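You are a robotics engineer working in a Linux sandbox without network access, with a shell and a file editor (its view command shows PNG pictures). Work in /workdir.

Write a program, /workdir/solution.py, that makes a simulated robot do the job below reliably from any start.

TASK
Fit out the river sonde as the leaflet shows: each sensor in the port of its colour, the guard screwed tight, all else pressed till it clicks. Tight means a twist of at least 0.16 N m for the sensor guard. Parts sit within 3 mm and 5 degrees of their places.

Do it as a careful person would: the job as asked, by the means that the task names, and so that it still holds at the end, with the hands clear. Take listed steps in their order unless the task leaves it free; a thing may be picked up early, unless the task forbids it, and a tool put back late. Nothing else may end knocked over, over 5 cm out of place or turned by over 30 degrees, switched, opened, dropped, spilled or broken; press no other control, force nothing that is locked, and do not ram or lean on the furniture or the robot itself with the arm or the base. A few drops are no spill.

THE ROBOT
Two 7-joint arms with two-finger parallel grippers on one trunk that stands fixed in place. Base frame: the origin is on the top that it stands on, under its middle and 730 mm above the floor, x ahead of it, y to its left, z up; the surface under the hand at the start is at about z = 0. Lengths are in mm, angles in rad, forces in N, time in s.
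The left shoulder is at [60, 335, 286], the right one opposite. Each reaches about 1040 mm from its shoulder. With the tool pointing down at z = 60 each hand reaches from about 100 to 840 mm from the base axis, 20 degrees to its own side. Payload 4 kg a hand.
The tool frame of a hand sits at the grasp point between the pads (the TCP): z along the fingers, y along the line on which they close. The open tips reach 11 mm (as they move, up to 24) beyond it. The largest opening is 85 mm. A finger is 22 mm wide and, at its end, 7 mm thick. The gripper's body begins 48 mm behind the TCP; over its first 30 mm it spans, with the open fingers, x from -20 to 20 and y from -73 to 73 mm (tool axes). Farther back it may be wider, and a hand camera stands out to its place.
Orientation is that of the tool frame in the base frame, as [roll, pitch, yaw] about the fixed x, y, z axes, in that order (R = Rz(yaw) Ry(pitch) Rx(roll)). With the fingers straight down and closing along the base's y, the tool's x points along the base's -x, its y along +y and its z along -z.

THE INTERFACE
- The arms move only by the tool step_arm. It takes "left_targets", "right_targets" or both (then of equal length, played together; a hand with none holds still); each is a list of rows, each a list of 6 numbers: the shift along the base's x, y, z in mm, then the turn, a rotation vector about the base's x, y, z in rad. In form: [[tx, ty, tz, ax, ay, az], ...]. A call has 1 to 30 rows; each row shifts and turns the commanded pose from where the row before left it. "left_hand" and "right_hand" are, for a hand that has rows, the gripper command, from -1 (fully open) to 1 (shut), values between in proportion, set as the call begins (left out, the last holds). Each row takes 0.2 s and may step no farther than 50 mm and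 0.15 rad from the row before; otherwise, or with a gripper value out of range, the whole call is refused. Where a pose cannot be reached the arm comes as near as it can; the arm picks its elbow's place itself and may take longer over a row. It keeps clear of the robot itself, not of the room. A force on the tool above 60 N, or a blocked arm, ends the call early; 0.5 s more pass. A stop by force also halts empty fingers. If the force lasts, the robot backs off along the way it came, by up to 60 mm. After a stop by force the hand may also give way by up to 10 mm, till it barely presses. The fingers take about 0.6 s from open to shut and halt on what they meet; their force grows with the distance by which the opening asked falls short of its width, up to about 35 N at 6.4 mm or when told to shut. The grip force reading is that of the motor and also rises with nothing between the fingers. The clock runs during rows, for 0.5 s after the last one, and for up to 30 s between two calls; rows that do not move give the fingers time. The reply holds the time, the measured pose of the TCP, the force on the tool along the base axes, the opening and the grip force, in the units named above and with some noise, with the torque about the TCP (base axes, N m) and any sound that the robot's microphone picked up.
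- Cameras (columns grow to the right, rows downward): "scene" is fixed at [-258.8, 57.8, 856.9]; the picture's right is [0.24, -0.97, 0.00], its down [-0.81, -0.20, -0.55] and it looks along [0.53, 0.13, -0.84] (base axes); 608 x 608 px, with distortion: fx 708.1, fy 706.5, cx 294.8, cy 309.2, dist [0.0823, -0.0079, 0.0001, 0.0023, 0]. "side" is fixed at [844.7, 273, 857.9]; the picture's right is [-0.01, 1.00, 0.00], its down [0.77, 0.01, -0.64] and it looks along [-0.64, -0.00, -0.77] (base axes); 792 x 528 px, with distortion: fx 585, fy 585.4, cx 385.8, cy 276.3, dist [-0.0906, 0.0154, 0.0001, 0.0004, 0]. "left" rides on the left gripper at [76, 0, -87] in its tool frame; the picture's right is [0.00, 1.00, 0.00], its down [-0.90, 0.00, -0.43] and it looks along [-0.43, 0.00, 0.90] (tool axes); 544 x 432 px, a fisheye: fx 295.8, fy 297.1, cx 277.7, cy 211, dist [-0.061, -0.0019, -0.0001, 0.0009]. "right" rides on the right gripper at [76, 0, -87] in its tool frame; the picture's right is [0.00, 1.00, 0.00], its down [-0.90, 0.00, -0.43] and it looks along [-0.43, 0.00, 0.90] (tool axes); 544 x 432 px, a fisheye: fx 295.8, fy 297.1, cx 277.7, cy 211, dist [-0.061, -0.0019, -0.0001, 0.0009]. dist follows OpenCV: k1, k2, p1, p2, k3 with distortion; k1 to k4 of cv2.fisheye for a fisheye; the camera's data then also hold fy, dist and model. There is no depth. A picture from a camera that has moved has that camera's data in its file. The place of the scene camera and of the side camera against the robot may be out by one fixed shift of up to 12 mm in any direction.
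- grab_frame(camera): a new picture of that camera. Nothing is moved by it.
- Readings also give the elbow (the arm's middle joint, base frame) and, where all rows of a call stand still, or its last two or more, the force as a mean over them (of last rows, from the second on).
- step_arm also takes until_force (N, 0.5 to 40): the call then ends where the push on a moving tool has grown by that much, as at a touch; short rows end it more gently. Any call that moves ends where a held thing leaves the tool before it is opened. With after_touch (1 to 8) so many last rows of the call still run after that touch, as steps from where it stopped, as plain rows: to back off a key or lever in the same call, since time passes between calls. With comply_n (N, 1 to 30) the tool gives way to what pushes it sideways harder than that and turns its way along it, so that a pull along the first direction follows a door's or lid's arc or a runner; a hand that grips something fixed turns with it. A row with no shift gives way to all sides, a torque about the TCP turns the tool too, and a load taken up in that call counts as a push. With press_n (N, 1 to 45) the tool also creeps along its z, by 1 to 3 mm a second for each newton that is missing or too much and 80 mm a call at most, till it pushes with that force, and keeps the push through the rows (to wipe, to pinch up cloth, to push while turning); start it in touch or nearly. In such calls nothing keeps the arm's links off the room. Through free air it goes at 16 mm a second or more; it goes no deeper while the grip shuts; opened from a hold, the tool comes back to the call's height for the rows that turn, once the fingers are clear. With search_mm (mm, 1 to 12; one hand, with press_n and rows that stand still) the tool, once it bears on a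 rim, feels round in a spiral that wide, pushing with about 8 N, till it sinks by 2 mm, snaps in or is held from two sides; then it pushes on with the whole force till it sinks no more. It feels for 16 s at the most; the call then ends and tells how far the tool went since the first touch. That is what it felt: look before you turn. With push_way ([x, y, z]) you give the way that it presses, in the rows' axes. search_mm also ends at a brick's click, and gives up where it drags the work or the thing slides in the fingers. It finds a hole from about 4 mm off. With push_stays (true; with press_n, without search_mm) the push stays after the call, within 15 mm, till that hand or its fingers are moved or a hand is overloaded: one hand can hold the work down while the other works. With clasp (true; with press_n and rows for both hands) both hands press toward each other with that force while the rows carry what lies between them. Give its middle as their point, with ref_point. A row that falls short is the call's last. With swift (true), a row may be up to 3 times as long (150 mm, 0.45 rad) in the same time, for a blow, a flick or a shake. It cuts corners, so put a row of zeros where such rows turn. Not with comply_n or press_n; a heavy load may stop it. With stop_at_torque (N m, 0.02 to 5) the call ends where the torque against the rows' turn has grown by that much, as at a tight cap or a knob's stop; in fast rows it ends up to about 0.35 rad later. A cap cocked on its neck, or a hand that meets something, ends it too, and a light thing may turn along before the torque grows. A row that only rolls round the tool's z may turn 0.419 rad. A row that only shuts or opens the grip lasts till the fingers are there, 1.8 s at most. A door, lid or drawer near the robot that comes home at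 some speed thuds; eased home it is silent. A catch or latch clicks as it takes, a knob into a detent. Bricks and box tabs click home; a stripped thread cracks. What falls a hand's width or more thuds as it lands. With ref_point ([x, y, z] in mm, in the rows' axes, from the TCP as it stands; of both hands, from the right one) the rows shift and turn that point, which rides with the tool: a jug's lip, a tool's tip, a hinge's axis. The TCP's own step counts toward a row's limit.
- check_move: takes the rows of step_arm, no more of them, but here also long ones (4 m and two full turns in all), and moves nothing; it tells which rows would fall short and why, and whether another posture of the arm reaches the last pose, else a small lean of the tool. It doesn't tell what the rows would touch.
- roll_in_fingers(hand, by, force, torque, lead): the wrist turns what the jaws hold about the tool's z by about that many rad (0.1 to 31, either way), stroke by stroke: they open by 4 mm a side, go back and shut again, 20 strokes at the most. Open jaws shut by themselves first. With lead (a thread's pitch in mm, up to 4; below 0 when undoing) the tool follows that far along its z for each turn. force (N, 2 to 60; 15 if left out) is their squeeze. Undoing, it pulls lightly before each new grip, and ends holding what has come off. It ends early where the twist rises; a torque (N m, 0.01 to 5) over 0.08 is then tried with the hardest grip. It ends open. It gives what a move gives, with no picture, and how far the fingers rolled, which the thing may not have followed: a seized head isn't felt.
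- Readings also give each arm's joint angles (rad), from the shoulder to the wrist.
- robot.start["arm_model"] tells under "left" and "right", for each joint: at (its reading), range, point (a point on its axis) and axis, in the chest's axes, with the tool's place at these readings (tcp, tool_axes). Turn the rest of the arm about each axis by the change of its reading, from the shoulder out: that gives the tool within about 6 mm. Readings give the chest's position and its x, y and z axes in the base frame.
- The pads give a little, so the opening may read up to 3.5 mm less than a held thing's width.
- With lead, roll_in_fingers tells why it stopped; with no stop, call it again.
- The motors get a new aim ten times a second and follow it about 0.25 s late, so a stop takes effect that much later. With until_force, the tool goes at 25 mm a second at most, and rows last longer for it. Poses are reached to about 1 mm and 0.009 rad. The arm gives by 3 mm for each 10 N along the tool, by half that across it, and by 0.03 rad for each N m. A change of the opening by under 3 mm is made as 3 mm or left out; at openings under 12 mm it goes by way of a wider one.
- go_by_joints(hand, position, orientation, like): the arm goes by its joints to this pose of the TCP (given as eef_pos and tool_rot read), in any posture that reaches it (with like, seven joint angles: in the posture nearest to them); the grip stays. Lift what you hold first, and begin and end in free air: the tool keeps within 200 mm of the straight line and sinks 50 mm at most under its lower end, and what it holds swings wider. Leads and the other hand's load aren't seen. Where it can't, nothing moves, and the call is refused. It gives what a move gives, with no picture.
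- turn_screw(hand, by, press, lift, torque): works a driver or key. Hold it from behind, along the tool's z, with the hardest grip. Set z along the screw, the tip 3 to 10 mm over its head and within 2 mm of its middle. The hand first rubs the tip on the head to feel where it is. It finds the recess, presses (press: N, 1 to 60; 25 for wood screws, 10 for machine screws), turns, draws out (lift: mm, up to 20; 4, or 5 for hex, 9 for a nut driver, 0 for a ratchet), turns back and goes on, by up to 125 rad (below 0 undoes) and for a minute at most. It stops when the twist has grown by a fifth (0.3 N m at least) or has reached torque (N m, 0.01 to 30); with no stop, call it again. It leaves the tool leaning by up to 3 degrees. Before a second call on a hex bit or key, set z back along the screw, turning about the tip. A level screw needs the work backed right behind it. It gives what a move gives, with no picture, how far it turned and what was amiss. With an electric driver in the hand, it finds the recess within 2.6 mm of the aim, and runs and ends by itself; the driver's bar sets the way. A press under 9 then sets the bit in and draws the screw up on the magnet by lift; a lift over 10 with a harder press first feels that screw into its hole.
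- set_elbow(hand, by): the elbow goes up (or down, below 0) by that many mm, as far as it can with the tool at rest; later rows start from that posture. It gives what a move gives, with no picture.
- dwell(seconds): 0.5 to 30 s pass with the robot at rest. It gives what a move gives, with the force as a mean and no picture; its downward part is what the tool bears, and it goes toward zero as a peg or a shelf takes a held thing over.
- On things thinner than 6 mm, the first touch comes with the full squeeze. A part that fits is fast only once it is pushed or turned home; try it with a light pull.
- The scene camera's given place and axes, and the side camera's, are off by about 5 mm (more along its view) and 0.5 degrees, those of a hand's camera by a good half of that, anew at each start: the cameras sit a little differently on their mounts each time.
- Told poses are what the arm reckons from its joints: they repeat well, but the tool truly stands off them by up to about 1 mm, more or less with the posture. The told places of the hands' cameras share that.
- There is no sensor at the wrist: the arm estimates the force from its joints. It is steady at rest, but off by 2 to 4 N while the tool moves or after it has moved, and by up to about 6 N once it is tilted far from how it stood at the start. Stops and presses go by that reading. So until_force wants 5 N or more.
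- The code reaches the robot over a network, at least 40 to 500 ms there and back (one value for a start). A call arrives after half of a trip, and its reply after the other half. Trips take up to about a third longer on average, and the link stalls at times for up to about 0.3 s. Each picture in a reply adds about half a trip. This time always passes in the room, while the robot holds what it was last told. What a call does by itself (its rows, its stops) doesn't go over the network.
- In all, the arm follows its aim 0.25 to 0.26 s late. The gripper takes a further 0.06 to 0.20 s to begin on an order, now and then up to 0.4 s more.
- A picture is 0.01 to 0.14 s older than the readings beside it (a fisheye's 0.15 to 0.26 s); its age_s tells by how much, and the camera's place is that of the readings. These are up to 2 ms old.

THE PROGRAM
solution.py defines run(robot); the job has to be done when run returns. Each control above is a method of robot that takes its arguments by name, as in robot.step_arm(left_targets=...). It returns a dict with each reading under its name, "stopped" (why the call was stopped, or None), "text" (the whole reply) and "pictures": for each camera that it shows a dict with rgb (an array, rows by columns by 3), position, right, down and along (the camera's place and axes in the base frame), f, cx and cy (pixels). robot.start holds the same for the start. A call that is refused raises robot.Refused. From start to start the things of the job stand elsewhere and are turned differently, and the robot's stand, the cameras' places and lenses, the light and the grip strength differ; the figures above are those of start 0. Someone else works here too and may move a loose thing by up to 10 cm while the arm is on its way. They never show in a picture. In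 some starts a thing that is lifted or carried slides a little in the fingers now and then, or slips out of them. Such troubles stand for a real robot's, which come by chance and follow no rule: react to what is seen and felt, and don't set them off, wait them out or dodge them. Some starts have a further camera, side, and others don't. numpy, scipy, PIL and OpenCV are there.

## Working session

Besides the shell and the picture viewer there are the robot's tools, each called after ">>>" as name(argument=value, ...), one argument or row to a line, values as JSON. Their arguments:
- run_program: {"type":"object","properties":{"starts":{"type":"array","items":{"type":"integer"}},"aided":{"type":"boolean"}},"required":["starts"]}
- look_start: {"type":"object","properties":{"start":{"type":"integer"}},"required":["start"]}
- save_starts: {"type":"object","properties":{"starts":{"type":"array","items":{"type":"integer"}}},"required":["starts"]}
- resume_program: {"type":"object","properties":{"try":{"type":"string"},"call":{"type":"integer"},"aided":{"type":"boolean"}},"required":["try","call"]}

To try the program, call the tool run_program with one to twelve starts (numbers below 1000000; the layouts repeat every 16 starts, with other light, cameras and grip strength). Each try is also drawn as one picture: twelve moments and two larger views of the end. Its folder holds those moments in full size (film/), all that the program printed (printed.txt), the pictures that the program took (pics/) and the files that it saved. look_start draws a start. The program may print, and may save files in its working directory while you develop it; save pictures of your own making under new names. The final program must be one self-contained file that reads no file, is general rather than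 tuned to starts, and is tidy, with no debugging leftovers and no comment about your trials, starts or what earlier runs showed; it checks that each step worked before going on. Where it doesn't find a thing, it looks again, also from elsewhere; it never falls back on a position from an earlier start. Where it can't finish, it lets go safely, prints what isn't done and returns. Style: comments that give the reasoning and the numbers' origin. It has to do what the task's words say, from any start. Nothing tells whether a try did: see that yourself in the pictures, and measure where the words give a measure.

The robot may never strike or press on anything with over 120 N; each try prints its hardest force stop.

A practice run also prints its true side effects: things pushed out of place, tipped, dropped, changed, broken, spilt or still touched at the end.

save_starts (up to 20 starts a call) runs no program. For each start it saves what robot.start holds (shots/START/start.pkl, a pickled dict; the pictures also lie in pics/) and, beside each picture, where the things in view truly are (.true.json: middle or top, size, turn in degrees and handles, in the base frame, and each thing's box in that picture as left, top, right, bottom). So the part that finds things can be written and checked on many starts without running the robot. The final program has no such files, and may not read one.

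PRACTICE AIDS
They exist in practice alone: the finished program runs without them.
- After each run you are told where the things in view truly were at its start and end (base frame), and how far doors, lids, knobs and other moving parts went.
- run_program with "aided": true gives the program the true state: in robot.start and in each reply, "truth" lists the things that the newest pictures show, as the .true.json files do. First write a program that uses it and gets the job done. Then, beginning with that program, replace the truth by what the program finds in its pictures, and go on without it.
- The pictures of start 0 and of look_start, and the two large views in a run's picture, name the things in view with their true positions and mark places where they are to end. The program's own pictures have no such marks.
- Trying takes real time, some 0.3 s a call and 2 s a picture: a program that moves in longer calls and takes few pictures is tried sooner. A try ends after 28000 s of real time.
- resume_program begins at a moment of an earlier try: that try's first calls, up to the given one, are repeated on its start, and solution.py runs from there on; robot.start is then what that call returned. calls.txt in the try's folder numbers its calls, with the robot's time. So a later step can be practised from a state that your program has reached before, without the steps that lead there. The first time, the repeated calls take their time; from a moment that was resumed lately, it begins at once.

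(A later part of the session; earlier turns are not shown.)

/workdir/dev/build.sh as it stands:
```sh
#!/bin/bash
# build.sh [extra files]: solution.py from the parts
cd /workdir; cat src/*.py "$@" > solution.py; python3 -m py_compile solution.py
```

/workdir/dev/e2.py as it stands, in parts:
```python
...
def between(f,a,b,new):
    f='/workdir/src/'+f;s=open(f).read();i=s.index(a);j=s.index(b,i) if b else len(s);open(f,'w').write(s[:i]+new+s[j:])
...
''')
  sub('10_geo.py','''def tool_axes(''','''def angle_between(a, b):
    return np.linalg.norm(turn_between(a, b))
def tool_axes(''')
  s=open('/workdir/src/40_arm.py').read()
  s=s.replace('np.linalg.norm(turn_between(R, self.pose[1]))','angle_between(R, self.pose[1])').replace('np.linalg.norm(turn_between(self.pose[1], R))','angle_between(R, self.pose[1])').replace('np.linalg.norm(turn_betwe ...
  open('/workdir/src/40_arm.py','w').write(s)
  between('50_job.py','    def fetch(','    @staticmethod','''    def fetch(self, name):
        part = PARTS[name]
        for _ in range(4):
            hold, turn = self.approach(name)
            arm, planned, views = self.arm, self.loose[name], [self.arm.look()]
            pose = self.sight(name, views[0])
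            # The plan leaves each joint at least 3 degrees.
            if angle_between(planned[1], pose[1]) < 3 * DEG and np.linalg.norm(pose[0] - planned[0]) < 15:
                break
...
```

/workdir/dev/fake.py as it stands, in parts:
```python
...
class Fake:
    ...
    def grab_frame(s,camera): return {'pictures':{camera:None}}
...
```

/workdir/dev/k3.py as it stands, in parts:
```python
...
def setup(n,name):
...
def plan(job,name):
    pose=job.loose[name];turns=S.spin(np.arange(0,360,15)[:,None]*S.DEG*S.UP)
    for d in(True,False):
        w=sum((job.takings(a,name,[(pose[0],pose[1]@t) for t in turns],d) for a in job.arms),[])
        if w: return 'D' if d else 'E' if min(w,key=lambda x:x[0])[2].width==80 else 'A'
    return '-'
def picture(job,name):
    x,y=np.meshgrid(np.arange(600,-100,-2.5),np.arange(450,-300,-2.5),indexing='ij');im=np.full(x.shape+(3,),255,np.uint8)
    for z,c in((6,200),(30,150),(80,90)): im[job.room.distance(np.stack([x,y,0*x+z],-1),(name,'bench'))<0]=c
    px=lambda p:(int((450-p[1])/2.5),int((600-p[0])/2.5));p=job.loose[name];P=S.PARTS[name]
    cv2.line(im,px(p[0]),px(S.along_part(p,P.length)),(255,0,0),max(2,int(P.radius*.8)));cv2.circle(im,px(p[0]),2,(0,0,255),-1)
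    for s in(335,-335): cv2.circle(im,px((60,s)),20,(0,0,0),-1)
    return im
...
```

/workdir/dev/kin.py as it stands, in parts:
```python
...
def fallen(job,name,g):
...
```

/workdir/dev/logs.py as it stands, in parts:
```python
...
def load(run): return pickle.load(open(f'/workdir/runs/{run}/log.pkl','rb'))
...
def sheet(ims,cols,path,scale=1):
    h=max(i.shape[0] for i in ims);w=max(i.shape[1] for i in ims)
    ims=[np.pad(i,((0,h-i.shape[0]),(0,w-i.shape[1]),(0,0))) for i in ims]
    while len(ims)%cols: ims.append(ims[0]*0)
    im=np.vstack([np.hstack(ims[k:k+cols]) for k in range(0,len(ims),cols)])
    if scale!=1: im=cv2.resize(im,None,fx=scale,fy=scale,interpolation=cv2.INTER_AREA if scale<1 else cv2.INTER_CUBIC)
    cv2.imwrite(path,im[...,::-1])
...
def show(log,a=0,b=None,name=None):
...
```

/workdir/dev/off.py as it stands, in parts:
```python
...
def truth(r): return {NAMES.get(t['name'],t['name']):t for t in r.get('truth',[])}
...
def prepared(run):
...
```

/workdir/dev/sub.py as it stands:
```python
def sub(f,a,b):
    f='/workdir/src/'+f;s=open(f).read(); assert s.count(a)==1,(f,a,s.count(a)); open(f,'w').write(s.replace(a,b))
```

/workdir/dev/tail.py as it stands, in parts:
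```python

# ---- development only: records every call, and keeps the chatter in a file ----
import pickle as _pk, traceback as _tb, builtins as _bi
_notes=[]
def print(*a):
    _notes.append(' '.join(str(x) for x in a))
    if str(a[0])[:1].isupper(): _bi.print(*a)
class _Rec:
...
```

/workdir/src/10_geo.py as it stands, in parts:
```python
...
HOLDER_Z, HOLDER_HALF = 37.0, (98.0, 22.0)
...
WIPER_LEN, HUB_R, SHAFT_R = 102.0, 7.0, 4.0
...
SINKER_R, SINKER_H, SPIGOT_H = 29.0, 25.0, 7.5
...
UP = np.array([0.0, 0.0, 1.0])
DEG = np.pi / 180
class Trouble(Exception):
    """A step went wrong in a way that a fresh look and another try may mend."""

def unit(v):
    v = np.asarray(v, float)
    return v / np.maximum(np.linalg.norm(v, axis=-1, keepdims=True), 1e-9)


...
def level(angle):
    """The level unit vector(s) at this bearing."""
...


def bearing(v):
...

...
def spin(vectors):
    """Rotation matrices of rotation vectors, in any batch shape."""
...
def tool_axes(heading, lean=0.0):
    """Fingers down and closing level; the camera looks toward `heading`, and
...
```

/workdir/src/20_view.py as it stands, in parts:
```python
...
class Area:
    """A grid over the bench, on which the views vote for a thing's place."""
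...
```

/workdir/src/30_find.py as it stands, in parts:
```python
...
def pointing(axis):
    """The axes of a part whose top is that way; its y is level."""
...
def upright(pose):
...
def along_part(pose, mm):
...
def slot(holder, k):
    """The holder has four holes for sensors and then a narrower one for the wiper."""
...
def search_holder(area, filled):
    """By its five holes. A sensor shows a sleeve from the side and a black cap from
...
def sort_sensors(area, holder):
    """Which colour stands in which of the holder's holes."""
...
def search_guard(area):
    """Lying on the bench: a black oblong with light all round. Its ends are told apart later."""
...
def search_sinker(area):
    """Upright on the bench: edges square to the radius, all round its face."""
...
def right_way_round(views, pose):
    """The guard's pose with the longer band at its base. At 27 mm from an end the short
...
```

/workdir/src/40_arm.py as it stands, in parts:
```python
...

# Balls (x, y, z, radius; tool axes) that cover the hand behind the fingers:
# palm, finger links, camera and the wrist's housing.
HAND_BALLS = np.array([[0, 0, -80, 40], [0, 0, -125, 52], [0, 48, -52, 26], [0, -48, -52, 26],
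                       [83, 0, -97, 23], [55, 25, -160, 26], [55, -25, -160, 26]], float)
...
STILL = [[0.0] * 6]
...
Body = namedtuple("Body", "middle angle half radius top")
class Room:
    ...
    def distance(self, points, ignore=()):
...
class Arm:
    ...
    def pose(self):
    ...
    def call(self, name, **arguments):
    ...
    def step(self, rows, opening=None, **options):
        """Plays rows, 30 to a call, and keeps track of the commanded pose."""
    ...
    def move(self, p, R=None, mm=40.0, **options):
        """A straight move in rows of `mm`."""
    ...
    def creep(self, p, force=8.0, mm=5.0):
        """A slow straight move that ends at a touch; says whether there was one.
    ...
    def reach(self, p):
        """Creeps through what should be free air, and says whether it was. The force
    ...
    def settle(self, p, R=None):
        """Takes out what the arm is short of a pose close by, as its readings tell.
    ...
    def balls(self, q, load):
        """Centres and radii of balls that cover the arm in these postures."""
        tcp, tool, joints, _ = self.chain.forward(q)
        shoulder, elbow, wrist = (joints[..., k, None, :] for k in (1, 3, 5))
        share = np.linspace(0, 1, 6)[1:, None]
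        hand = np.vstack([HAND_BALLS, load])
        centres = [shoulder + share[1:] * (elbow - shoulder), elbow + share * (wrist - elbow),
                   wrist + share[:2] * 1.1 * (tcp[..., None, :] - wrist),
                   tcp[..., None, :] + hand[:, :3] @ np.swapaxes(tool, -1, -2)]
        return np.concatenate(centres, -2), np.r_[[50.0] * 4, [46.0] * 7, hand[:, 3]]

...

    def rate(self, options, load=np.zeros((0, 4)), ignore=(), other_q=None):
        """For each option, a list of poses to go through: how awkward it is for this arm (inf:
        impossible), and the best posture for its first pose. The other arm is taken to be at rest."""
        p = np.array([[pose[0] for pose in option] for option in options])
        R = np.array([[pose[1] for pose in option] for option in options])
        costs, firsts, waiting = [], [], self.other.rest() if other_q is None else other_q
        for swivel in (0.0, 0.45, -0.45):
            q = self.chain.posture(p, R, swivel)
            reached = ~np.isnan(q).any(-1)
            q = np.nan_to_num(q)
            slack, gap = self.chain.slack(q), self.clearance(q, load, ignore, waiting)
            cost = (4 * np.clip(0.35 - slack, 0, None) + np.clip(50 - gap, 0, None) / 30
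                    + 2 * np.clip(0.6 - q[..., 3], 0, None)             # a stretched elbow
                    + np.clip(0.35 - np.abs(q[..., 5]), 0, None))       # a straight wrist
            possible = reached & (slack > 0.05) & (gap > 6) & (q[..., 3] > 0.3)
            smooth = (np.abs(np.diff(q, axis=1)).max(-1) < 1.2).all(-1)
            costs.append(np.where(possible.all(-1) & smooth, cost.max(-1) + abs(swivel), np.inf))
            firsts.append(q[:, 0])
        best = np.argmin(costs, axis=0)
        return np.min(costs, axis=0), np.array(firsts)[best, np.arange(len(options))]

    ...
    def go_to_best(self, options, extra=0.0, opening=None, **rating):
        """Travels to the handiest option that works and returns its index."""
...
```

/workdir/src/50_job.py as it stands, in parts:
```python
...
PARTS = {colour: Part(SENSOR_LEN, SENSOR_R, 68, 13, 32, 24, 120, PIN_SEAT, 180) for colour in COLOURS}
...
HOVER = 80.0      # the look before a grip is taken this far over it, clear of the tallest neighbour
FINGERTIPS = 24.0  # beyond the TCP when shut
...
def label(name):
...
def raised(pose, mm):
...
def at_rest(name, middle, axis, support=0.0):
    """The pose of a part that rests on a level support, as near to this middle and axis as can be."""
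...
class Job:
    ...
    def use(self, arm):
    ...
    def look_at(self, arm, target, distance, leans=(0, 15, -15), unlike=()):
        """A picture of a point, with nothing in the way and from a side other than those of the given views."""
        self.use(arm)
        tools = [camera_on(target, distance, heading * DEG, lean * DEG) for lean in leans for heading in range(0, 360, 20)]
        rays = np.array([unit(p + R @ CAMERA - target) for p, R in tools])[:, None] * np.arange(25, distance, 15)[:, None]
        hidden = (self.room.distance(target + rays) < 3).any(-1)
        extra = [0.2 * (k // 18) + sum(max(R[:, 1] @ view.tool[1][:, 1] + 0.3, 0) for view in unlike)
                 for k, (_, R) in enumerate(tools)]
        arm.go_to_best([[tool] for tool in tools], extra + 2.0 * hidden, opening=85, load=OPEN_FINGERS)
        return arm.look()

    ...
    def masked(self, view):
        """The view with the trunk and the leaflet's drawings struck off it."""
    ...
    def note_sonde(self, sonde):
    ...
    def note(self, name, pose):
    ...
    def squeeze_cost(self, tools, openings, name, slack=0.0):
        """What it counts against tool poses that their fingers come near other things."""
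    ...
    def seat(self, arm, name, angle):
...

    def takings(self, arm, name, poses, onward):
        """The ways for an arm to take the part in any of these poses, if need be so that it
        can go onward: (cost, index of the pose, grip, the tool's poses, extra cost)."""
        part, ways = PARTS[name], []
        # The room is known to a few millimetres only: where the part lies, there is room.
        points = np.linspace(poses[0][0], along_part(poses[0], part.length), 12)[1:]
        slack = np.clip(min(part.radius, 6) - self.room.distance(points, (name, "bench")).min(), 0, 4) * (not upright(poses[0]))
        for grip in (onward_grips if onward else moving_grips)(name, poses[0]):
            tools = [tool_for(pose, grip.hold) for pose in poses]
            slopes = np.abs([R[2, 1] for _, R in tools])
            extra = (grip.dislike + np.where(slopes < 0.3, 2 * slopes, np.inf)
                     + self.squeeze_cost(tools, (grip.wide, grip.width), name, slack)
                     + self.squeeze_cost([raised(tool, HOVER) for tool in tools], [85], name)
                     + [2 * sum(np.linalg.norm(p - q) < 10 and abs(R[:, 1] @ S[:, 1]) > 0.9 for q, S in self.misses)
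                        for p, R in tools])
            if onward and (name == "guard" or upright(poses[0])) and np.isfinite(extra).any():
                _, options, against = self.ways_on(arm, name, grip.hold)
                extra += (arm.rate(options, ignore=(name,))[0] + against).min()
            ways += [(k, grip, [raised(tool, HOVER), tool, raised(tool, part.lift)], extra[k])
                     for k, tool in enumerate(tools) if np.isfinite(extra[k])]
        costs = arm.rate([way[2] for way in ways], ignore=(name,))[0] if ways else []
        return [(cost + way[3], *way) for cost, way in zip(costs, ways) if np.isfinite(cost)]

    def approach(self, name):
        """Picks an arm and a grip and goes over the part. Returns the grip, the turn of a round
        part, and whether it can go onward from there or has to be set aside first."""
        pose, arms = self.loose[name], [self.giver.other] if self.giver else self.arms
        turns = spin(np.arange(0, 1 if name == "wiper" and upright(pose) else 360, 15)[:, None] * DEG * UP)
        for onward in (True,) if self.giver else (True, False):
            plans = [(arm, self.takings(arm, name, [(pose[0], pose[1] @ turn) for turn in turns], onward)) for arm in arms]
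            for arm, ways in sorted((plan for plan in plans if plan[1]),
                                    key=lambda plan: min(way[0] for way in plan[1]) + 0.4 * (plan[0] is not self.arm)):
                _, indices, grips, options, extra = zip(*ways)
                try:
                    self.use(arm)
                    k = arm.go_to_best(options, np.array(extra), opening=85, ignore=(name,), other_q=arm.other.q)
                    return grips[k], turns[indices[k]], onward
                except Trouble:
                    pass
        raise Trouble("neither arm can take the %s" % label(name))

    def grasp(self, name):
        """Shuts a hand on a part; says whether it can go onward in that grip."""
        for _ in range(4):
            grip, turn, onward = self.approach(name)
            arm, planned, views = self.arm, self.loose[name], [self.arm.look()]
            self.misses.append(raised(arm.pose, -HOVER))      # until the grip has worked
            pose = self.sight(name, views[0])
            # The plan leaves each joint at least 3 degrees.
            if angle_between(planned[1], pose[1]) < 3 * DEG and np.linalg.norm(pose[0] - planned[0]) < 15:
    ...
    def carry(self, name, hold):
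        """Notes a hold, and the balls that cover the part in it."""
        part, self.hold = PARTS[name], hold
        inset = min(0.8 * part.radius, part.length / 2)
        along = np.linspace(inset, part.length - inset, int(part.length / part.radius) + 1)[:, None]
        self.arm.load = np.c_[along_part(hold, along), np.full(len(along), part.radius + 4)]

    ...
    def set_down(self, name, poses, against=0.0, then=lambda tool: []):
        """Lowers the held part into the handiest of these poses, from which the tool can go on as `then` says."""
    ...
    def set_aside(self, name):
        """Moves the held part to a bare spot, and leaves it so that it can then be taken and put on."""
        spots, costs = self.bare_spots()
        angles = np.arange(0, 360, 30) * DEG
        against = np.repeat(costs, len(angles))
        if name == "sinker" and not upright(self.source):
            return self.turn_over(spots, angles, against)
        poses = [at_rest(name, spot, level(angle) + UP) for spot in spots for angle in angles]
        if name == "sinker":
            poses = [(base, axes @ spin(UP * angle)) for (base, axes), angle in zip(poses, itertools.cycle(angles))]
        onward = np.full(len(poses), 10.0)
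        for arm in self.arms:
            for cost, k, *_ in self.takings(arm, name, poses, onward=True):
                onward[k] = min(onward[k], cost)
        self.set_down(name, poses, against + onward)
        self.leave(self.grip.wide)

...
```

View /workdir/dev/o.png

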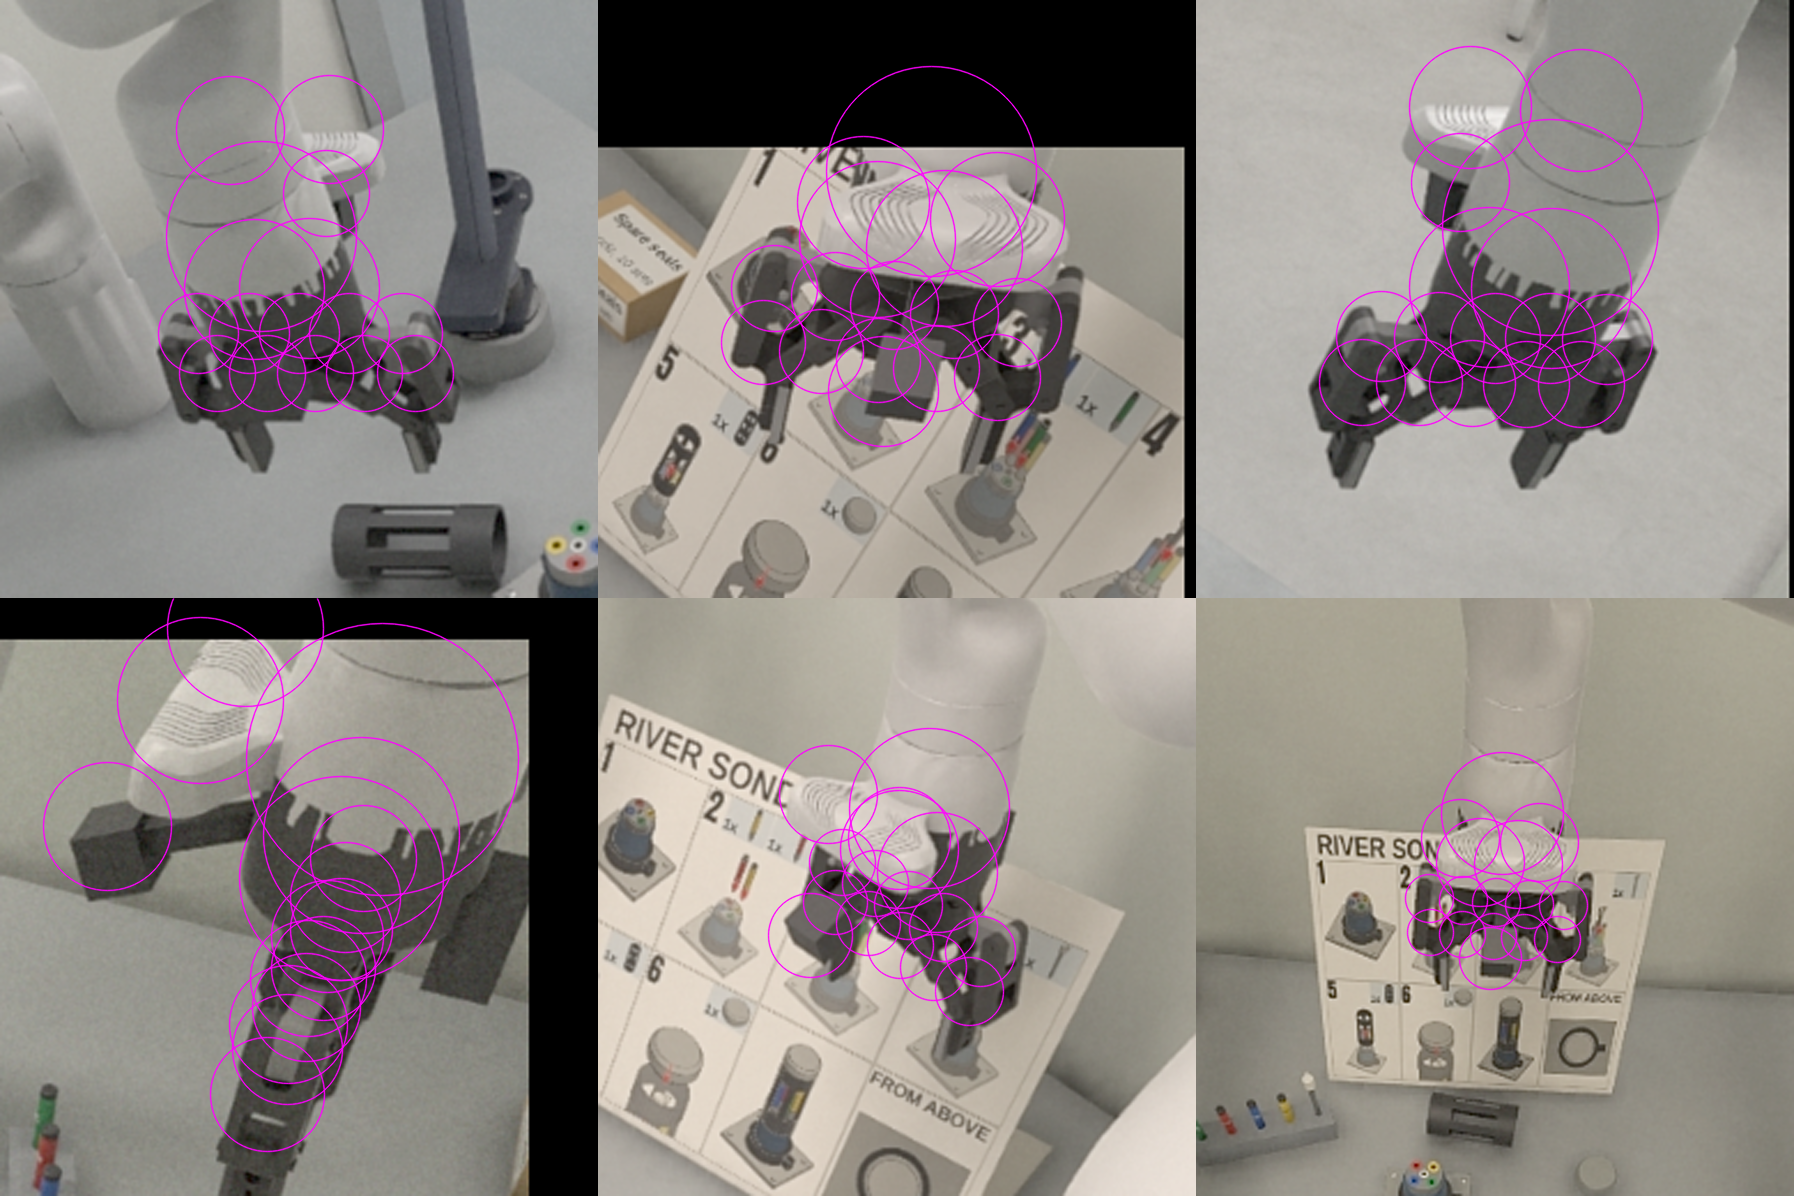

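```bash
cd /workdir/dev && export OMP_NUM_THREADS=1 && ../dev/build.sh && python3 k3.py 64 red green wiper && python3 - <<'E'
from sub import sub
from e2 import between
between('40_arm.py','# Balls (x, y, z, radius; tool axes)','STILL =','''# Balls (x, y, z, radius; tool axes) round the camera and the wrist's housing, and with them round the
# hand behind its fingers: with room to spare, and as tightly as its given sizes allow.
CAMERA_BALLS = [[83, 0, -97, 23], [55, 25, -160, 26], [55, -25, -160, 26]]
HAND = np.array(CAMERA_BALLS + [[0, 0, -80, 40], [0, 0, -125, 52], [0, 48, -52, 26], [0, -48, -52, 26]])
SLIM_HAND = np.array(CAMERA_BALLS + [[0, y, z, 20] for y in (-53, -26, 0, 26, 53) for z in (-45, -75)]
                     + [[0, 14, -106, 34], [0, -14, -106, 34], [0, 0, -140, 44]])
OPEN_HAND = np.vstack([HAND, [[0, 52, -2, 15], [0, -52, -2, 15]]])
''')
import re
for f in('40_arm.py','50_job.py'):
    p='/workdir/src/'+f;s=open(p).read()
    s=s.replace('OPEN_FINGERS','OPEN_HAND').replace('        hand = np.vstack([HAND_BALLS, load])\n','').replace('load=np.zeros((0, 4))','hand=HAND')
    s=re.sub(r'\bload\b','hand',s)
    open(p,'w').write(s)
sub('40_arm.py','self.hand = OPEN_HAND         # balls round the fingers and what they hold','self.hand = OPEN_HAND            # balls round the hand and what it holds')
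sub('50_job.py','self.arm.hand = np.c_[along_part(hold, along), np.full(len(along), part.radius + 4)]','self.arm.hand = np.vstack([HAND, np.c_[along_part(hold, along), np.full(len(along), part.radius + 4)]])')
sub('50_job.py','costs = arm.rate([way[2] for way in ways], ignore=(name,))[0] if ways else []','costs = arm.rate([way[2] for way in ways], **self.rating(name))[0] if ways else []')
sub('50_job.py','opening=85, ignore=(name,), other_q=arm.other.q)','opening=85, other_q=arm.other.q, **self.rating(name))')
sub('50_job.py','''    def takings(self''','''    def rating(self, name):
        """What has fallen may lie in a tight spot, where the hand has no room to spare."""
        return dict(ignore=(name,), hand=SLIM_HAND if name in self.astray else HAND)

    def takings(self''')
E
sed -i 's/OPEN_FINGERS/OPEN_HAND/g; s/arm\.load/arm.hand/g' kin.py; grep -n "\bhand\b" ../src/40_arm.py | head -40; ../dev/build.sh;  python3 k3.py 64 red green wiper
```

```text
red A-DED-D-AAEE-EDEDEEEDAEDDEDD-DDEDEDEA-EEE-AE-A-EDEEDEEDDD--EADE- {'D': 20, 'A': 8, 'E': 24, '-': 12}
green A-DED-D-AA-E-EDEDEEEDAEDDEDD-DDEDEDAA-EEE-AE-A-EDEEDEEDDD--EADE- {'D': 20, 'A': 9, 'E': 22, '-': 13}
wiper D-D-DAD-A-D----AD-A-DDADD-DD-A--AAD-A--A---A-D--D--D--ADD-AAAD-- {'D': 19, 'A': 15, 'E': 0, '-': 30}
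50:        upper, fore, hand = self.links
51:        wrist = p - hand * R[..., 2] - self.shoulder
92:# hand behind its fingers: with room to spare, and as tightly as its given sizes allow.
159:        self.hand = OPEN_HAND            # balls round the hand and what it holds
206:                raise Trouble("the part slipped out of the %s hand" % self.side)
260:    def balls(self, q, hand):
267:                   tcp[..., None, :] + hand[:, :3] @ np.swapaxes(tool, -1, -2)]
268:        return np.concatenate(centres, -2), np.r_[[50.0] * 4, [46.0] * 7, hand[:, 3]]
270:    def clearance(self, q, hand, ignore=(), other_q=None):
272:        centres, radii = self.balls(q, hand)
283:        pass beneath the hand, which is turned inward if a wall is near."""
292:    def rate(self, options, hand=HAND, ignore=(), other_q=None):
302:            slack, gap = self.chain.slack(q), self.clearance(q, hand, ignore, waiting)
321:        ends, best = self.clearance(even[[0, -1]], self.hand), (-np.inf, None)
329:            wanted, gap = np.full(len(postures), 25.0), self.clearance(postures, self.hand)
354:        gap = self.clearance(even, self.hand)
359:            reply = self.call("go_by_joints", hand=self.side, position=p.tolist(), like=posture.tolist(),
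371:        cost = (np.clip(35 - self.clearance(legs, self.hand).min(0), 0, None) / 8 + np.linalg.norm(shifts, axis=1)
393:        path = thinned(*path) if self.hand is OPEN_HAND else dense(list(zip(*thinned(*path))), 15, 0.08)
red AEDED-DEAEEE-EDEDEEEDAEDDEDD-DDEDEDEAEEEE-ADEA-EDEEDEEDDD--EADE- {'D': 21, 'A': 7, 'E': 28, '-': 8}
green A-DED-DEAAEE-EDEDEEEDAEDDEDD-DDEDEDEAEEEE-ADEA-EDEEDEEDDD--EADE- {'D': 21, 'A': 8, 'E': 26, '-': 9}
wiper D-D-DAD-A-D----AD-A-DDADD-DD-A--AAD-A--A---A-D--D--D--ADD--AAD-- {'D': 19, 'A': 14, 'E': 0, '-': 31}
```

View /workdir/dev/o.png

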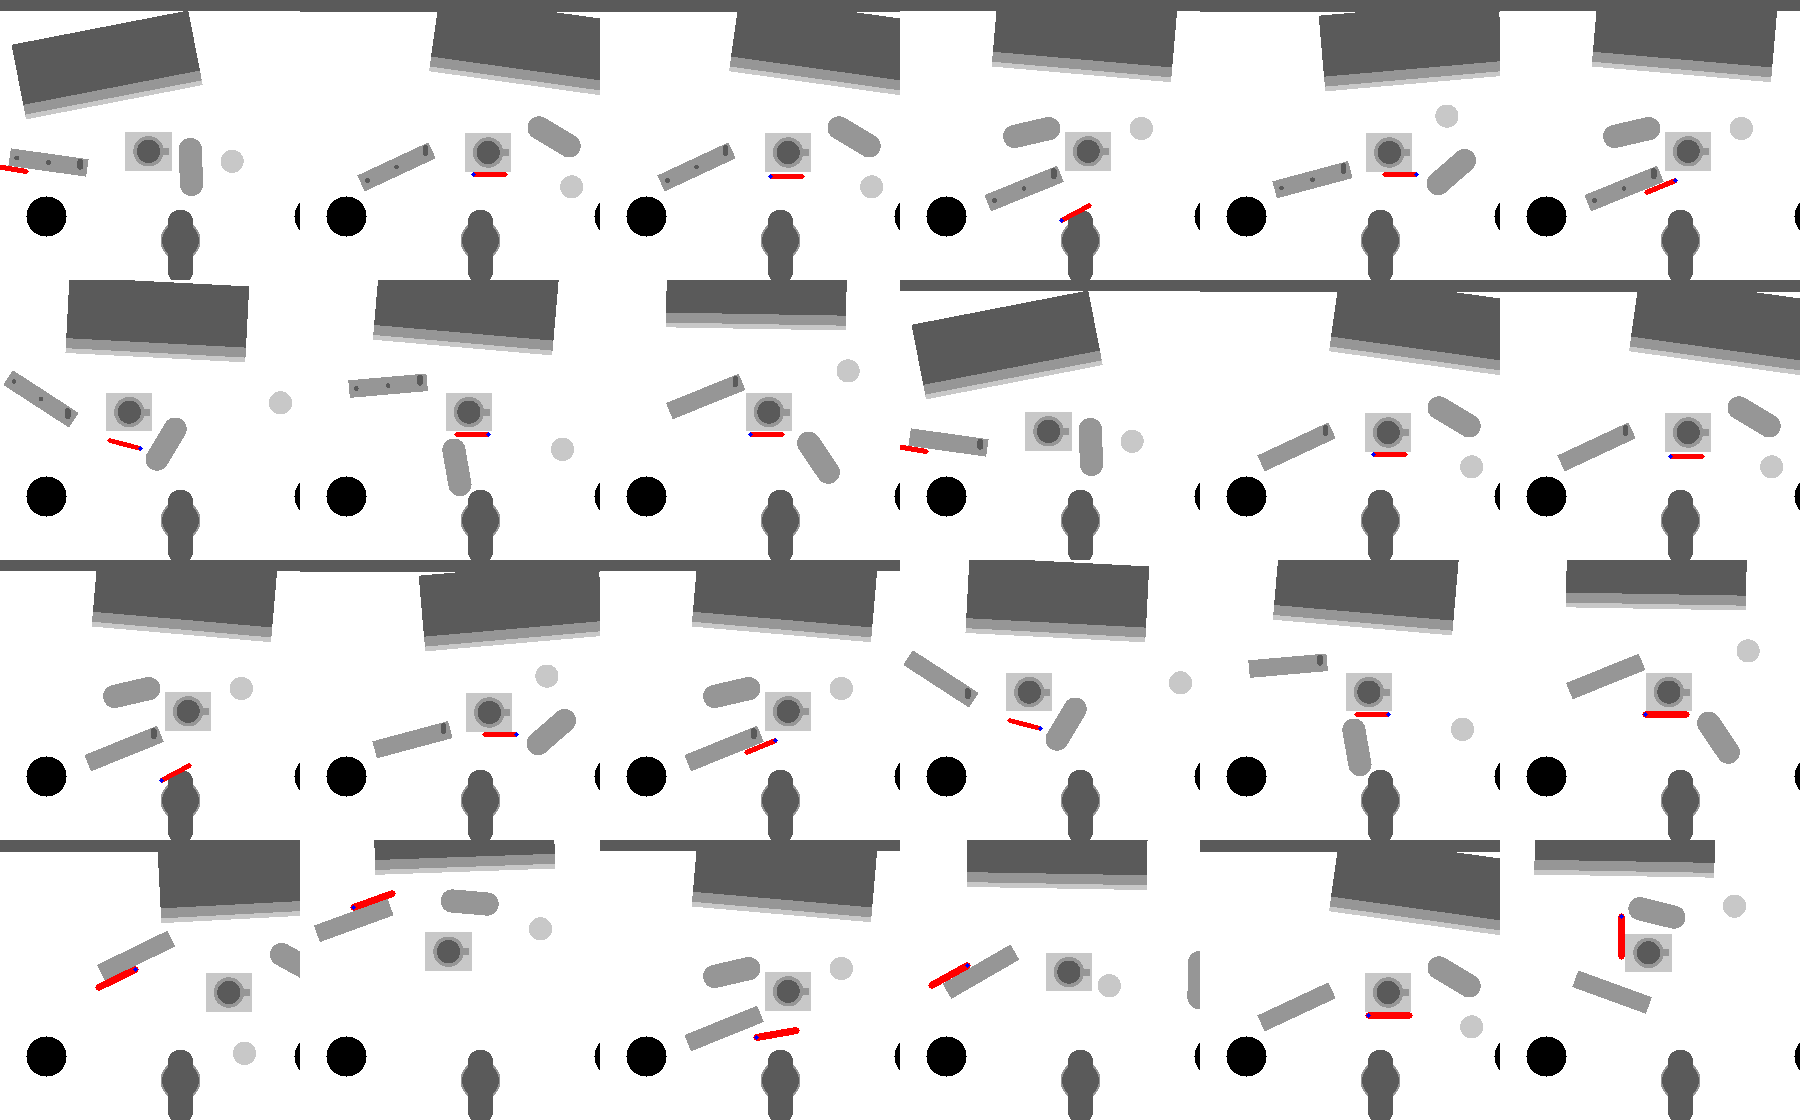

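```bash
cd /workdir/dev && cat exp.py | head -40; echo ----; cat replay.py | head -40; python3 - <<'E'
from logs import *
L=load('024_start2');show(L,108,121)
E
sed -n 115,121p ../runs/024_start2/calls.txt | cut -c1-150
```

```text
class View:
    def __init__(s,*a): pass
CAMERA=np.array([76.,0,-87])
def run(robot):
    room=Room(); rd=dict(robot.start); L,R=[Arm(robot,s,room,rd) for s in('left','right')]; L.other=R;R.other=L
    for A in(R,L):
        A.move(at_height(A.aim[0],max(A.aim[0][2],350)))
    def pose(cam,h,l):
        T=tool_axes(h*DEG,l*DEG); return np.array(cam,float)-T@CAMERA,T
    for A,p in((R,pose((260,-190,450),90,-10)),(L,pose((260,280,450),-90,-10))):
        q=A.chain.posture(*p); t=rd['t']; ok=A.by_joints(q); print(A.side,ok,np.round(q,2),A.q,rd['t']-t)
    R.look();L.look()
    robot.grab_frame(camera='scene')
    L.park(); print('park',L.q,rd['t'])
    robot.grab_frame(camera='scene')
    for p in(pose((280,-20,420),90,0),pose((200,0,450),180,-10)):
        try: R.go_to_best([[p]]); R.look(); print(R.q,rd['t'])
        except Trouble as e: print(e)
----
from off import *
import importlib.util,io,contextlib
class End(Exception): pass
class Replay:
    class Refused(Exception): pass
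    def __init__(s,log): s.log=[e for e in log]; s.i=0; s.start=log[0][2]
    def __getattr__(s,n):
        def f(**k):
            s.i+=1
            if s.i>=len(s.log) or s.log[s.i][0]!=n: raise End(f'{s.i} {n}')
            r=s.log[s.i][2]
            if 'refused' in r: raise s.Refused(r['refused'])
            return r
        return f
    def truth(s):
        for j in range(s.i,-1,-1):
            if 'truth' in s.log[j][2]: return truth(s.log[j][2])
def module(run):
    p=f'/workdir/runs/{run}/solution.py'
    import os
    if not os.path.exists(p): p='/workdir/dev/versions/'+run[:3]+'.py'
    sp=importlib.util.spec_from_file_location('old',p);m=importlib.util.module_from_spec(sp);sp.loader.exec_module(m);return m
108 look right
110 r (30, [3.7, 20.9, 63.0]) {'right_hand': -1.0} -> (222.8, [241.6, 109.9, 190.6], 'F', [-0.7, -1.0, 0.0], 'w', 85.1)   
111 r (3, [0.0, 0.0, -63.0]) {'right_hand': -1.0} -> (224.0, [241.8, 109.4, 127.0], 'F', [1.9, 0.6, 0.1], 'w', 85.1)   
112 r (1, [0.0, 0.0, 0.0])  -> (224.8, [241.8, 109.5, 127.3], 'F', [2.0, 0.5, 0.1], 'w', 85.1)   
113 look right
115 r (30, [-1.1, -18.0, 62.4]) {'right_hand': -1.0} -> (231.8, [241.6, 91.5, 188.8], 'F', [-1.0, -1.1, -0.5], 'w', 85.1)   
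116 r (9, [3.1, -5.7, -63.0]) {'right_hand': -1.0} -> (234.2, [244.2, 85.9, 126.6], 'F', [-2.0, 0.4, -0.6], 'w', 85.1)   
117 r (1, [0.0, 0.0, 0.0])  -> (235.0, [244.2, 85.9, 126.9], 'F', [-2.1, 0.4, -0.6], 'w', 85.1)   
118 look right
119 r (3, [0.0, 0.0, 0.0]) {'right_hand': -1.0} -> (238.8, [244.2, 85.9, 126.8], 'F', [-2.0, 0.4, -0.6], 'w', 85.1)   
120 r (11, [0.6, -0.3, 163.0])  -> (241.7, [245.4, 85.9, 290.0], 'F', [-0.6, -0.6, 0.4], 'w', 85.1)   
115 231.8 s step_arm
116 234.2 s step_arm
117 235.0 s step_arm
118 235.1 s grab_frame
119 238.8 s step_arm
120 241.7 s step_arm
121 241.8 s check_move
```

```bash
cd /workdir/dev && cat > mkres.py <<'E'
"mkres.py RUN NAME body.py : a solution that goes on in RUN's state, NAME being astray"
from off import *
import base64,subprocess
run,name,body=sys.argv[1:4]
L,V,J=prepared(run);st=dict(L[0][2]);st['pictures']={k:{a:b for a,b in p.items() if a!='rgb'} for k,p in st['pictures'].items()};st.pop('truth',0)
arms={v.arm.side:(v.arm.mount,v.arm.sonde) for v in V}
for v in V[:10]: J.masked(v)
A=S.Area(V[:10],J.sonde[0][:2],490);h=S.search_holder(A,[True]*5)[1];slots=S.sort_sensors(A,h)+['wiper']
import json
T={}
for n,k,r in L[:60]: T.update(truth(r))
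g=S.right_way_round(V[:10],S.search_guard(A)[1]);k=S.search_sinker(A)[1]
if 'guard' in T:
    c=np.array(T['guard']['centre']);g=S.at_rest('guard',c,g[1][:,2])
def plain(x):
    if isinstance(x,np.ndarray): return ('__a',x.tolist())
    if isinstance(x,dict): return {a:plain(b) for a,b in x.items()}
    if isinstance(x,(list,tuple)): return type(x)(plain(b) for b in x)
    return x.item() if isinstance(x,np.generic) else x
open('/tmp/res.py','w').write(f'''
def _un(x):
    if isinstance(x,tuple) and x and isinstance(x[0],str) and x[0]=='__a': return np.array(x[1])
    if isinstance(x,dict): return {{a:_un(b) for a,b in x.items()}}
    if isinstance(x,(list,tuple)): return type(x)(_un(b) for b in x)
    return x
_ST=_un({plain((st,arms,J.room.leaflet,h,slots,g,k))!r})
{open(body).read()}
def _run(robot):
    st,arms,leaf,h,slots,g,k=_ST;robot.start=st;job=Job(robot);name={name!r}
    job.arm.call("step_arm",right_targets=STILL,left_targets=STILL)
    for a in job.arms: a.mount,a.sonde=arms[a.side];a.aim=a.pose
    s=job.arm.sonde;job.room.leaflet,job.room.bench=leaf,(s[0],level(s[1]));job.note_sonde(s)
    job.holder,job.slots=h,slots;job.room.things["holder"]=Body(*h,HOLDER_HALF,0,HOLDER_Z)
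    for i,n in enumerate(slots): job.note(n,(slot(h,i),spin(UP*(h[1]+np.pi/2))))
    job.note("guard",g);job.note("sinker",k)
    for n in PARTS:
        job.astray.add(n);del job.loose[n],job.room.things[n]
        if n==name: break
        job.placed.append(n);job.done.append(n);job.note(n,job.seat(job.arm,n,0.))
    try: body(job,name)
    except Trouble as t: print("Stopped",t)
''')
subprocess.run(['/workdir/dev/build.sh','dev/tail.py','/tmp/res.py'])
E
cat > b_drag.py <<'E'
def body(job,name):
    arm=job.arms[0];job.use(arm)
    def tr(): 
        r=arm.robot.grab_frame(camera=arm.side);return [(t['centre'],t['yaw']) for t in r.get('truth',[]) if 'turbid' in t['name']]
    p=np.array([255.,100,12]);R=tool_axes(0.)
    R=tool_axes(90*DEG)
    tool=(p+FINGERTIPS*UP,R)
    arm.go_to_best([[raised(tool,100)]],opening=0,hand=SLIM_HAND)
    arm.settle(*raised(tool,100));arm.reach(arm.aim[0]+raised(tool,8)[0]-arm.pose[0]);arm.settle(*raised(tool,8))
    print("Touch",arm.creep(arm.aim[0]-16*UP,6,1),arm.pose[0],arm.readings['right_wrist_force'],tr())
    for k in range(3):
        r=arm.step([[4,0,0,0,0,0]]*5,press_n=8)
        print("Drag",arm.pose[0],arm.readings['right_wrist_force'],r['stopped'],tr())
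    arm.move(*raised(arm.aim,100),mm=10);print("End",tr())
E
python3 mkres.py 024_start2 red b_drag.py
```

```text
(no output)
```

>>> resume_program(
  try="024_start2",
  call=120,
  aided=true,
)

```text
start 2: the program ran to its end; ended at 268 s after 17 calls; force stops 0; side effects: none; picture: runs/026_start2/film.png
truly, at the start (base frame, mm): pH sensor middle [234.0, 239.0, 47.0], turned -69.0 degrees; conductivity sensor middle [205.0, 314.0, 47.0], turned -69.0 degrees; optical sensor middle [248.0, 202.0, 47.0], turned -69.0 degrees; turbidity sensor middle [219.0, 276.0, 47.0], turned -69.0 degrees; sensor wiper middle [270.0, 168.0, 58.0], turned -69.0 degrees; sensor guard middle [85.0, -130.0, 29.0], turned 178.0 degrees; steel sinker middle [283.0, -187.0, 13.0], turned 151.0 degrees; sonde leaflet middle [485.0, -50.0, 133.0], turned -87.0 degrees; seal packet middle [540.0, 490.0, 20.0], turned -86.0 degrees; sensor holder middle [234.0, 239.0, 19.0], turned -69.0 degrees
truly, at the end (base frame, mm): pH sensor middle [234.0, 239.0, 47.0], turned -69.0 degrees; conductivity sensor middle [205.0, 314.0, 47.0], turned -69.0 degrees; optical sensor middle [231.0, 19.0, 113.0], turned -121.0 degrees; turbidity sensor middle [305.0, 98.0, 6.0], turned 90.0 degrees; sensor wiper middle [270.0, 168.0, 58.0], turned -69.0 degrees; sensor guard middle [85.0, -130.0, 29.0], turned 178.0 degrees; steel sinker middle [283.0, -187.0, 13.0], turned 151.0 degrees; sensor holder middle [234.0, 239.0, 19.0], turned -69.0 degrees; sonde leaflet middle [485.0, -50.0, 133.0], turned -87.0 degrees
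Touch True [254.7 100.   35.6] [-0.9, -1.0, 0.8] [([246.0, 98.0, 6.0], 90.0)]
Drag [274.1 101.5  35.4] [-4.4, -1.1, 7.9] None [([264.0, 99.0, 6.0], 90.0)]
Drag [296.4 101.2  35.4] [-1.0, -0.2, 8.3] None [([286.0, 99.0, 6.0], 90.0)]
Drag [315.9 100.5  35.5] [-1.1, -1.3, 6.7] None [([306.0, 98.0, 6.0], 90.0)]
End [([305.0, 98.0, 6.0], 90.0)]
```

```bash
cd /workdir/dev && export OMP_NUM_THREADS=1 && cp -r ../src /tmp/src_before_drag && python3 - <<'E'
from sub import sub
from e2 import between
sub('10_geo.py','''def unit(v):''','''class NoGrip(Trouble):
    """Neither hand has room to take the part where it is."""


def unit(v):''')
sub('50_job.py','''raise Trouble("neither arm can take the %s" % label(name))''','''raise NoGrip("neither arm can take the %s" % label(name))''')
between('50_job.py','''    def takings(self''','''        for grip in (onward_grips''','''    def overlap(self, name, pose):
        """How far a part in this pose seems to reach into other things, the room being known to a few mm only."""
        spine = np.linspace(pose[0], along_part(pose, PARTS[name].length), 12)[1:]
        return max(PARTS[name].radius - self.room.distance(spine, (name, "bench")).min(), 0)

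    def takings(self, arm, name, poses, onward):
        """The ways for an arm to take the part in any of these poses, if need be so that it
        can go onward: (cost, index of the pose, grip, the tool's poses, extra cost)."""
        part, ways = PARTS[name], []
        slack = min(self.overlap(name, poses[0]), 4) * (name != "guard" and not upright(poses[0]))
''')
between('50_job.py','''    def approach(self''','''    def grasp(self''','''    def ease(self, name, poses, onward):
        """For each pose, the cost of the best way to take the part there; 10 if there is none."""
        costs = np.full(len(poses), 10.0)
        for arm in self.arms:
            for cost, k, *_ in self.takings(arm, name, poses, onward):
                costs[k] = min(costs[k], cost)
        return costs

    def go_by_best_arm(self, name, plans, opening):
        """Travels to the start of the best of each arm's ways, as `takings` lists them, and returns that way."""
        for arm in sorted(filter(plans.get, plans), key=lambda arm: min(way[0] for way in plans[arm]) + 0.4 * (arm is not self.arm)):
            *_, options, extra = zip(*plans[arm])
            try:
                self.use(arm)
                return plans[arm][arm.go_to_best(options, np.array(extra), opening, other_q=arm.other.q, **self.rating(name))]
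            except Trouble:
                pass
        return None

    def approach(self, name):
        """Picks an arm and a grip and goes over the part. Returns the grip, the turn of a round
        part, and whether it can go onward from there or has to be set aside first."""
        pose, arms = self.loose[name], [self.giver.other] if self.giver else self.arms
        turns = spin(np.arange(0, 1 if name == "wiper" and upright(pose) else 360, 15)[:, None] * DEG * UP)
        poses = [(pose[0], pose[1] @ turn) for turn in turns]
        for onward in (True,) if self.giver else (True, False):
            way = self.go_by_best_arm(name, {arm: self.takings(arm, name, poses, onward) for arm in arms}, 85)
            if way:
                return way[2], turns[way[1]], onward
        raise NoGrip("neither arm can take the %s" % label(name))

    def drags(self, name):
        """Each arm's ways to draw a part under the shut fingertips, listed as `takings` does.
        A rod that lies would roll if drawn sideways, so it goes along itself only."""
        part, pose = PARTS[name], self.loose[name]
        middle, axis = along_part(pose, part.length / 2), pose[1][:, 2]
        shifts, ends = [], []
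        for way in level(bearing(axis) + np.arange(0, 360, 45 if name == "sinker" else 180) * DEG):
            for mm in range(20, 141, 20):
                if self.overlap(name, (pose[0] + mm * way, pose[1])) > self.overlap(name, pose) + 2:
                    break
                shifts.append(mm * way)
                ends.append(at_rest(name, middle + mm * way, axis))
        if name == "sinker":
            crests = [middle + SINKER_H / 2 * UP]
        else:
            # The guard is closed at its ends only, and the wiper has its brush at one.
            places = {"guard": (14, 110), "wiper": (18, 44, 70)}.get(name, (18, 44, 70))
            crests = [along_part(pose, mm) + (SHAFT_R if name == "wiper" else part.radius) * UP + aside * pose[1][:, 1]
                      for mm in places for aside in (0, 3.5, -3.5)]
        tools = [(crest + FINGERTIPS * UP, tool_axes(bearing(axis) + heading * DEG)) for crest in crests for heading in range(0, 360, 30)]
        slack, ways = min(self.overlap(name, pose), 4) * (name != "sinker"), []
        for shift, end, gain in zip(shifts, ends, self.ease(name, ends, False) if ends else []):
            paths = [[(p + share * shift, R) for share in np.linspace(0, 1, 5)] for p, R in tools]
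            tight = self.squeeze_cost(sum(paths, []), [0], name, slack).reshape(len(paths), -1).max(1)
            ways += [(end, [raised(path[0], HOVER)] + path, gain + np.linalg.norm(shift) / 200 + cost)
                     for path, cost in zip(paths, tight) if np.isfinite(cost)]
        rated = {arm: arm.rate([way[1] for way in ways], **self.rating(name))[0] if ways else [] for arm in self.arms}
        return {arm: [(cost + way[2], *way) for cost, way in zip(costs, ways) if np.isfinite(cost)] for arm, costs in rated.items()}

    def drag(self, name):
        """Draws a part out of a tight spot; the pads hold better than the bench."""
        way = self.go_by_best_arm(name, self.drags(name), 0)
        if not way:
            raise Trouble("the %s is out of reach" % label(name))
        arm, (_, end, (hover, start, *_, stop), _) = self.arm, way
        arm.settle(*hover)
        # On a rod that slopes, the fingertips' upper edge touches early.
        early = 5 + 13 * abs(self.loose[name][1][2, 2]) * (name != "sinker")
        if not arm.reach(arm.aim[0] - (HOVER - early) * UP) or not arm.creep(arm.aim[0] - (early + 7) * UP, 6, 1):
            raise Trouble("the fingers missed the %s" % label(name))
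        print("drag", name, start[0].round(), stop[0].round(), arm.pose[0])
        arm.move(arm.aim[0] + stop[0] - start[0], mm=4, press_n=8)
        arm.move(*raised(arm.aim, HOVER), mm=10)
        self.note(name, end)
        self.misses.clear()

''')
sub('50_job.py','''        onward = np.full(len(poses), 10.0)
        for arm in self.arms:
            for cost, k, *_ in self.takings(arm, name, poses, onward=True):
                onward[k] = min(onward[k], cost)
        self.set_down(name, poses, against + onward)
''','''        self.set_down(name, poses, against + self.ease(name, poses, True))
''')
E
../dev/build.sh; cat > k7.py <<'E'
"planning for fallen parts with drags"
from k3 import *
import os,time
MODE=os.environ.get('MODE','')
_mg=S.moving_grips
def mg(name,pose):
    G=_mg(name,pose)
    if name in('guard','sinker'): return G
    return [g for g in G if (g.width==80 and 'E' in MODE) or (g.width<80 and (g.dislike<2 or 'C' in MODE))]
S.moving_grips=mg
REAL={2:((246,98,6),(1,0,0)),8:((279.4,190.1,12.5),(-.95,-.26,-.15)),9:((192,128.6,6),(.84,-.54,0))}
def one(a):
    n,name=a;job,F=setup(n,name);p=fallen(job,name,np.random.default_rng(n))
    if n in REAL and name=='red':
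        c,ax=map(np.array,REAL[n]);ax=S.unit(ax);p=(c-40*ax,S.pointing(ax))
        for k,q in enumerate(['green','red','blue','yellow','wiper']):
            if q in('green','blue','wiper'): job.note(q,(S.slot(job.holder,k),S.spin(S.UP*(job.holder[1]+np.pi/2))))
    job.note(name,p);r=plan(job,name);im=picture(job,name);T=0
    for k in range(2):
        if r!='-': break
        t=time.time();W=sum(job.drags(name).values(),[]);T=time.time()-t
        if not W: break
        job.note(name,min(W,key=lambda w:w[0])[1]);r=plan(job,name)
        if r!='-': r='12'[k]
    return r,im if r=='-' else None,T
if __name__=='__main__':
    from multiprocessing import Pool
    ims=[]
    for name in sys.argv[2:]:
        with Pool(2) as p: R=p.map(one,[(n,name) for n in range(int(sys.argv[1]))])
        s=''.join(r[0] for r in R);print(name,s,{c:s.count(c) for c in 'DAE12-'},max(r[2] for r in R));ims+=[r[1] for r in R if r[1] is not None][:12]
    sheet(ims[:24],6,'o.png')
E
time MODE=EC python3 k7.py 64 red; time MODE= python3 k7.py 64 red wiper
```

```text
red AE1ED-DE--EE1EDEDEEEDAEDDEDD1DDEDEDEAEEEE-ADEA-EDEEDEEDDD11EADE- {'D': 20, 'A': 6, 'E': 27, '1': 5, '2': 0, '-': 6} 6.289258241653442
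red A-11D-D---1-1-D1D-11DA1DDADD1DD-DADAA1-11-AD-A-1D1-D1-DDD-11AD1- {'D': 20, 'A': 9, 'E': 0, '1': 18, '2': 0, '-': 17} 6.252505302429199
wiper D1D1D-D1-1D11--AD1A1DD1DD1DD1A11A1D1A-1A1-1A1D-1D11D11ADD-1A1D1- {'D': 19, 'A': 9, 'E': 0, '1': 27, '2': 0, '-': 9} 6.798163414001465
real	1m14.144s
user	2m1.147s
sys	0m2.098s

real	2m45.792s
user	4m54.270s
sys	0m5.684s
```

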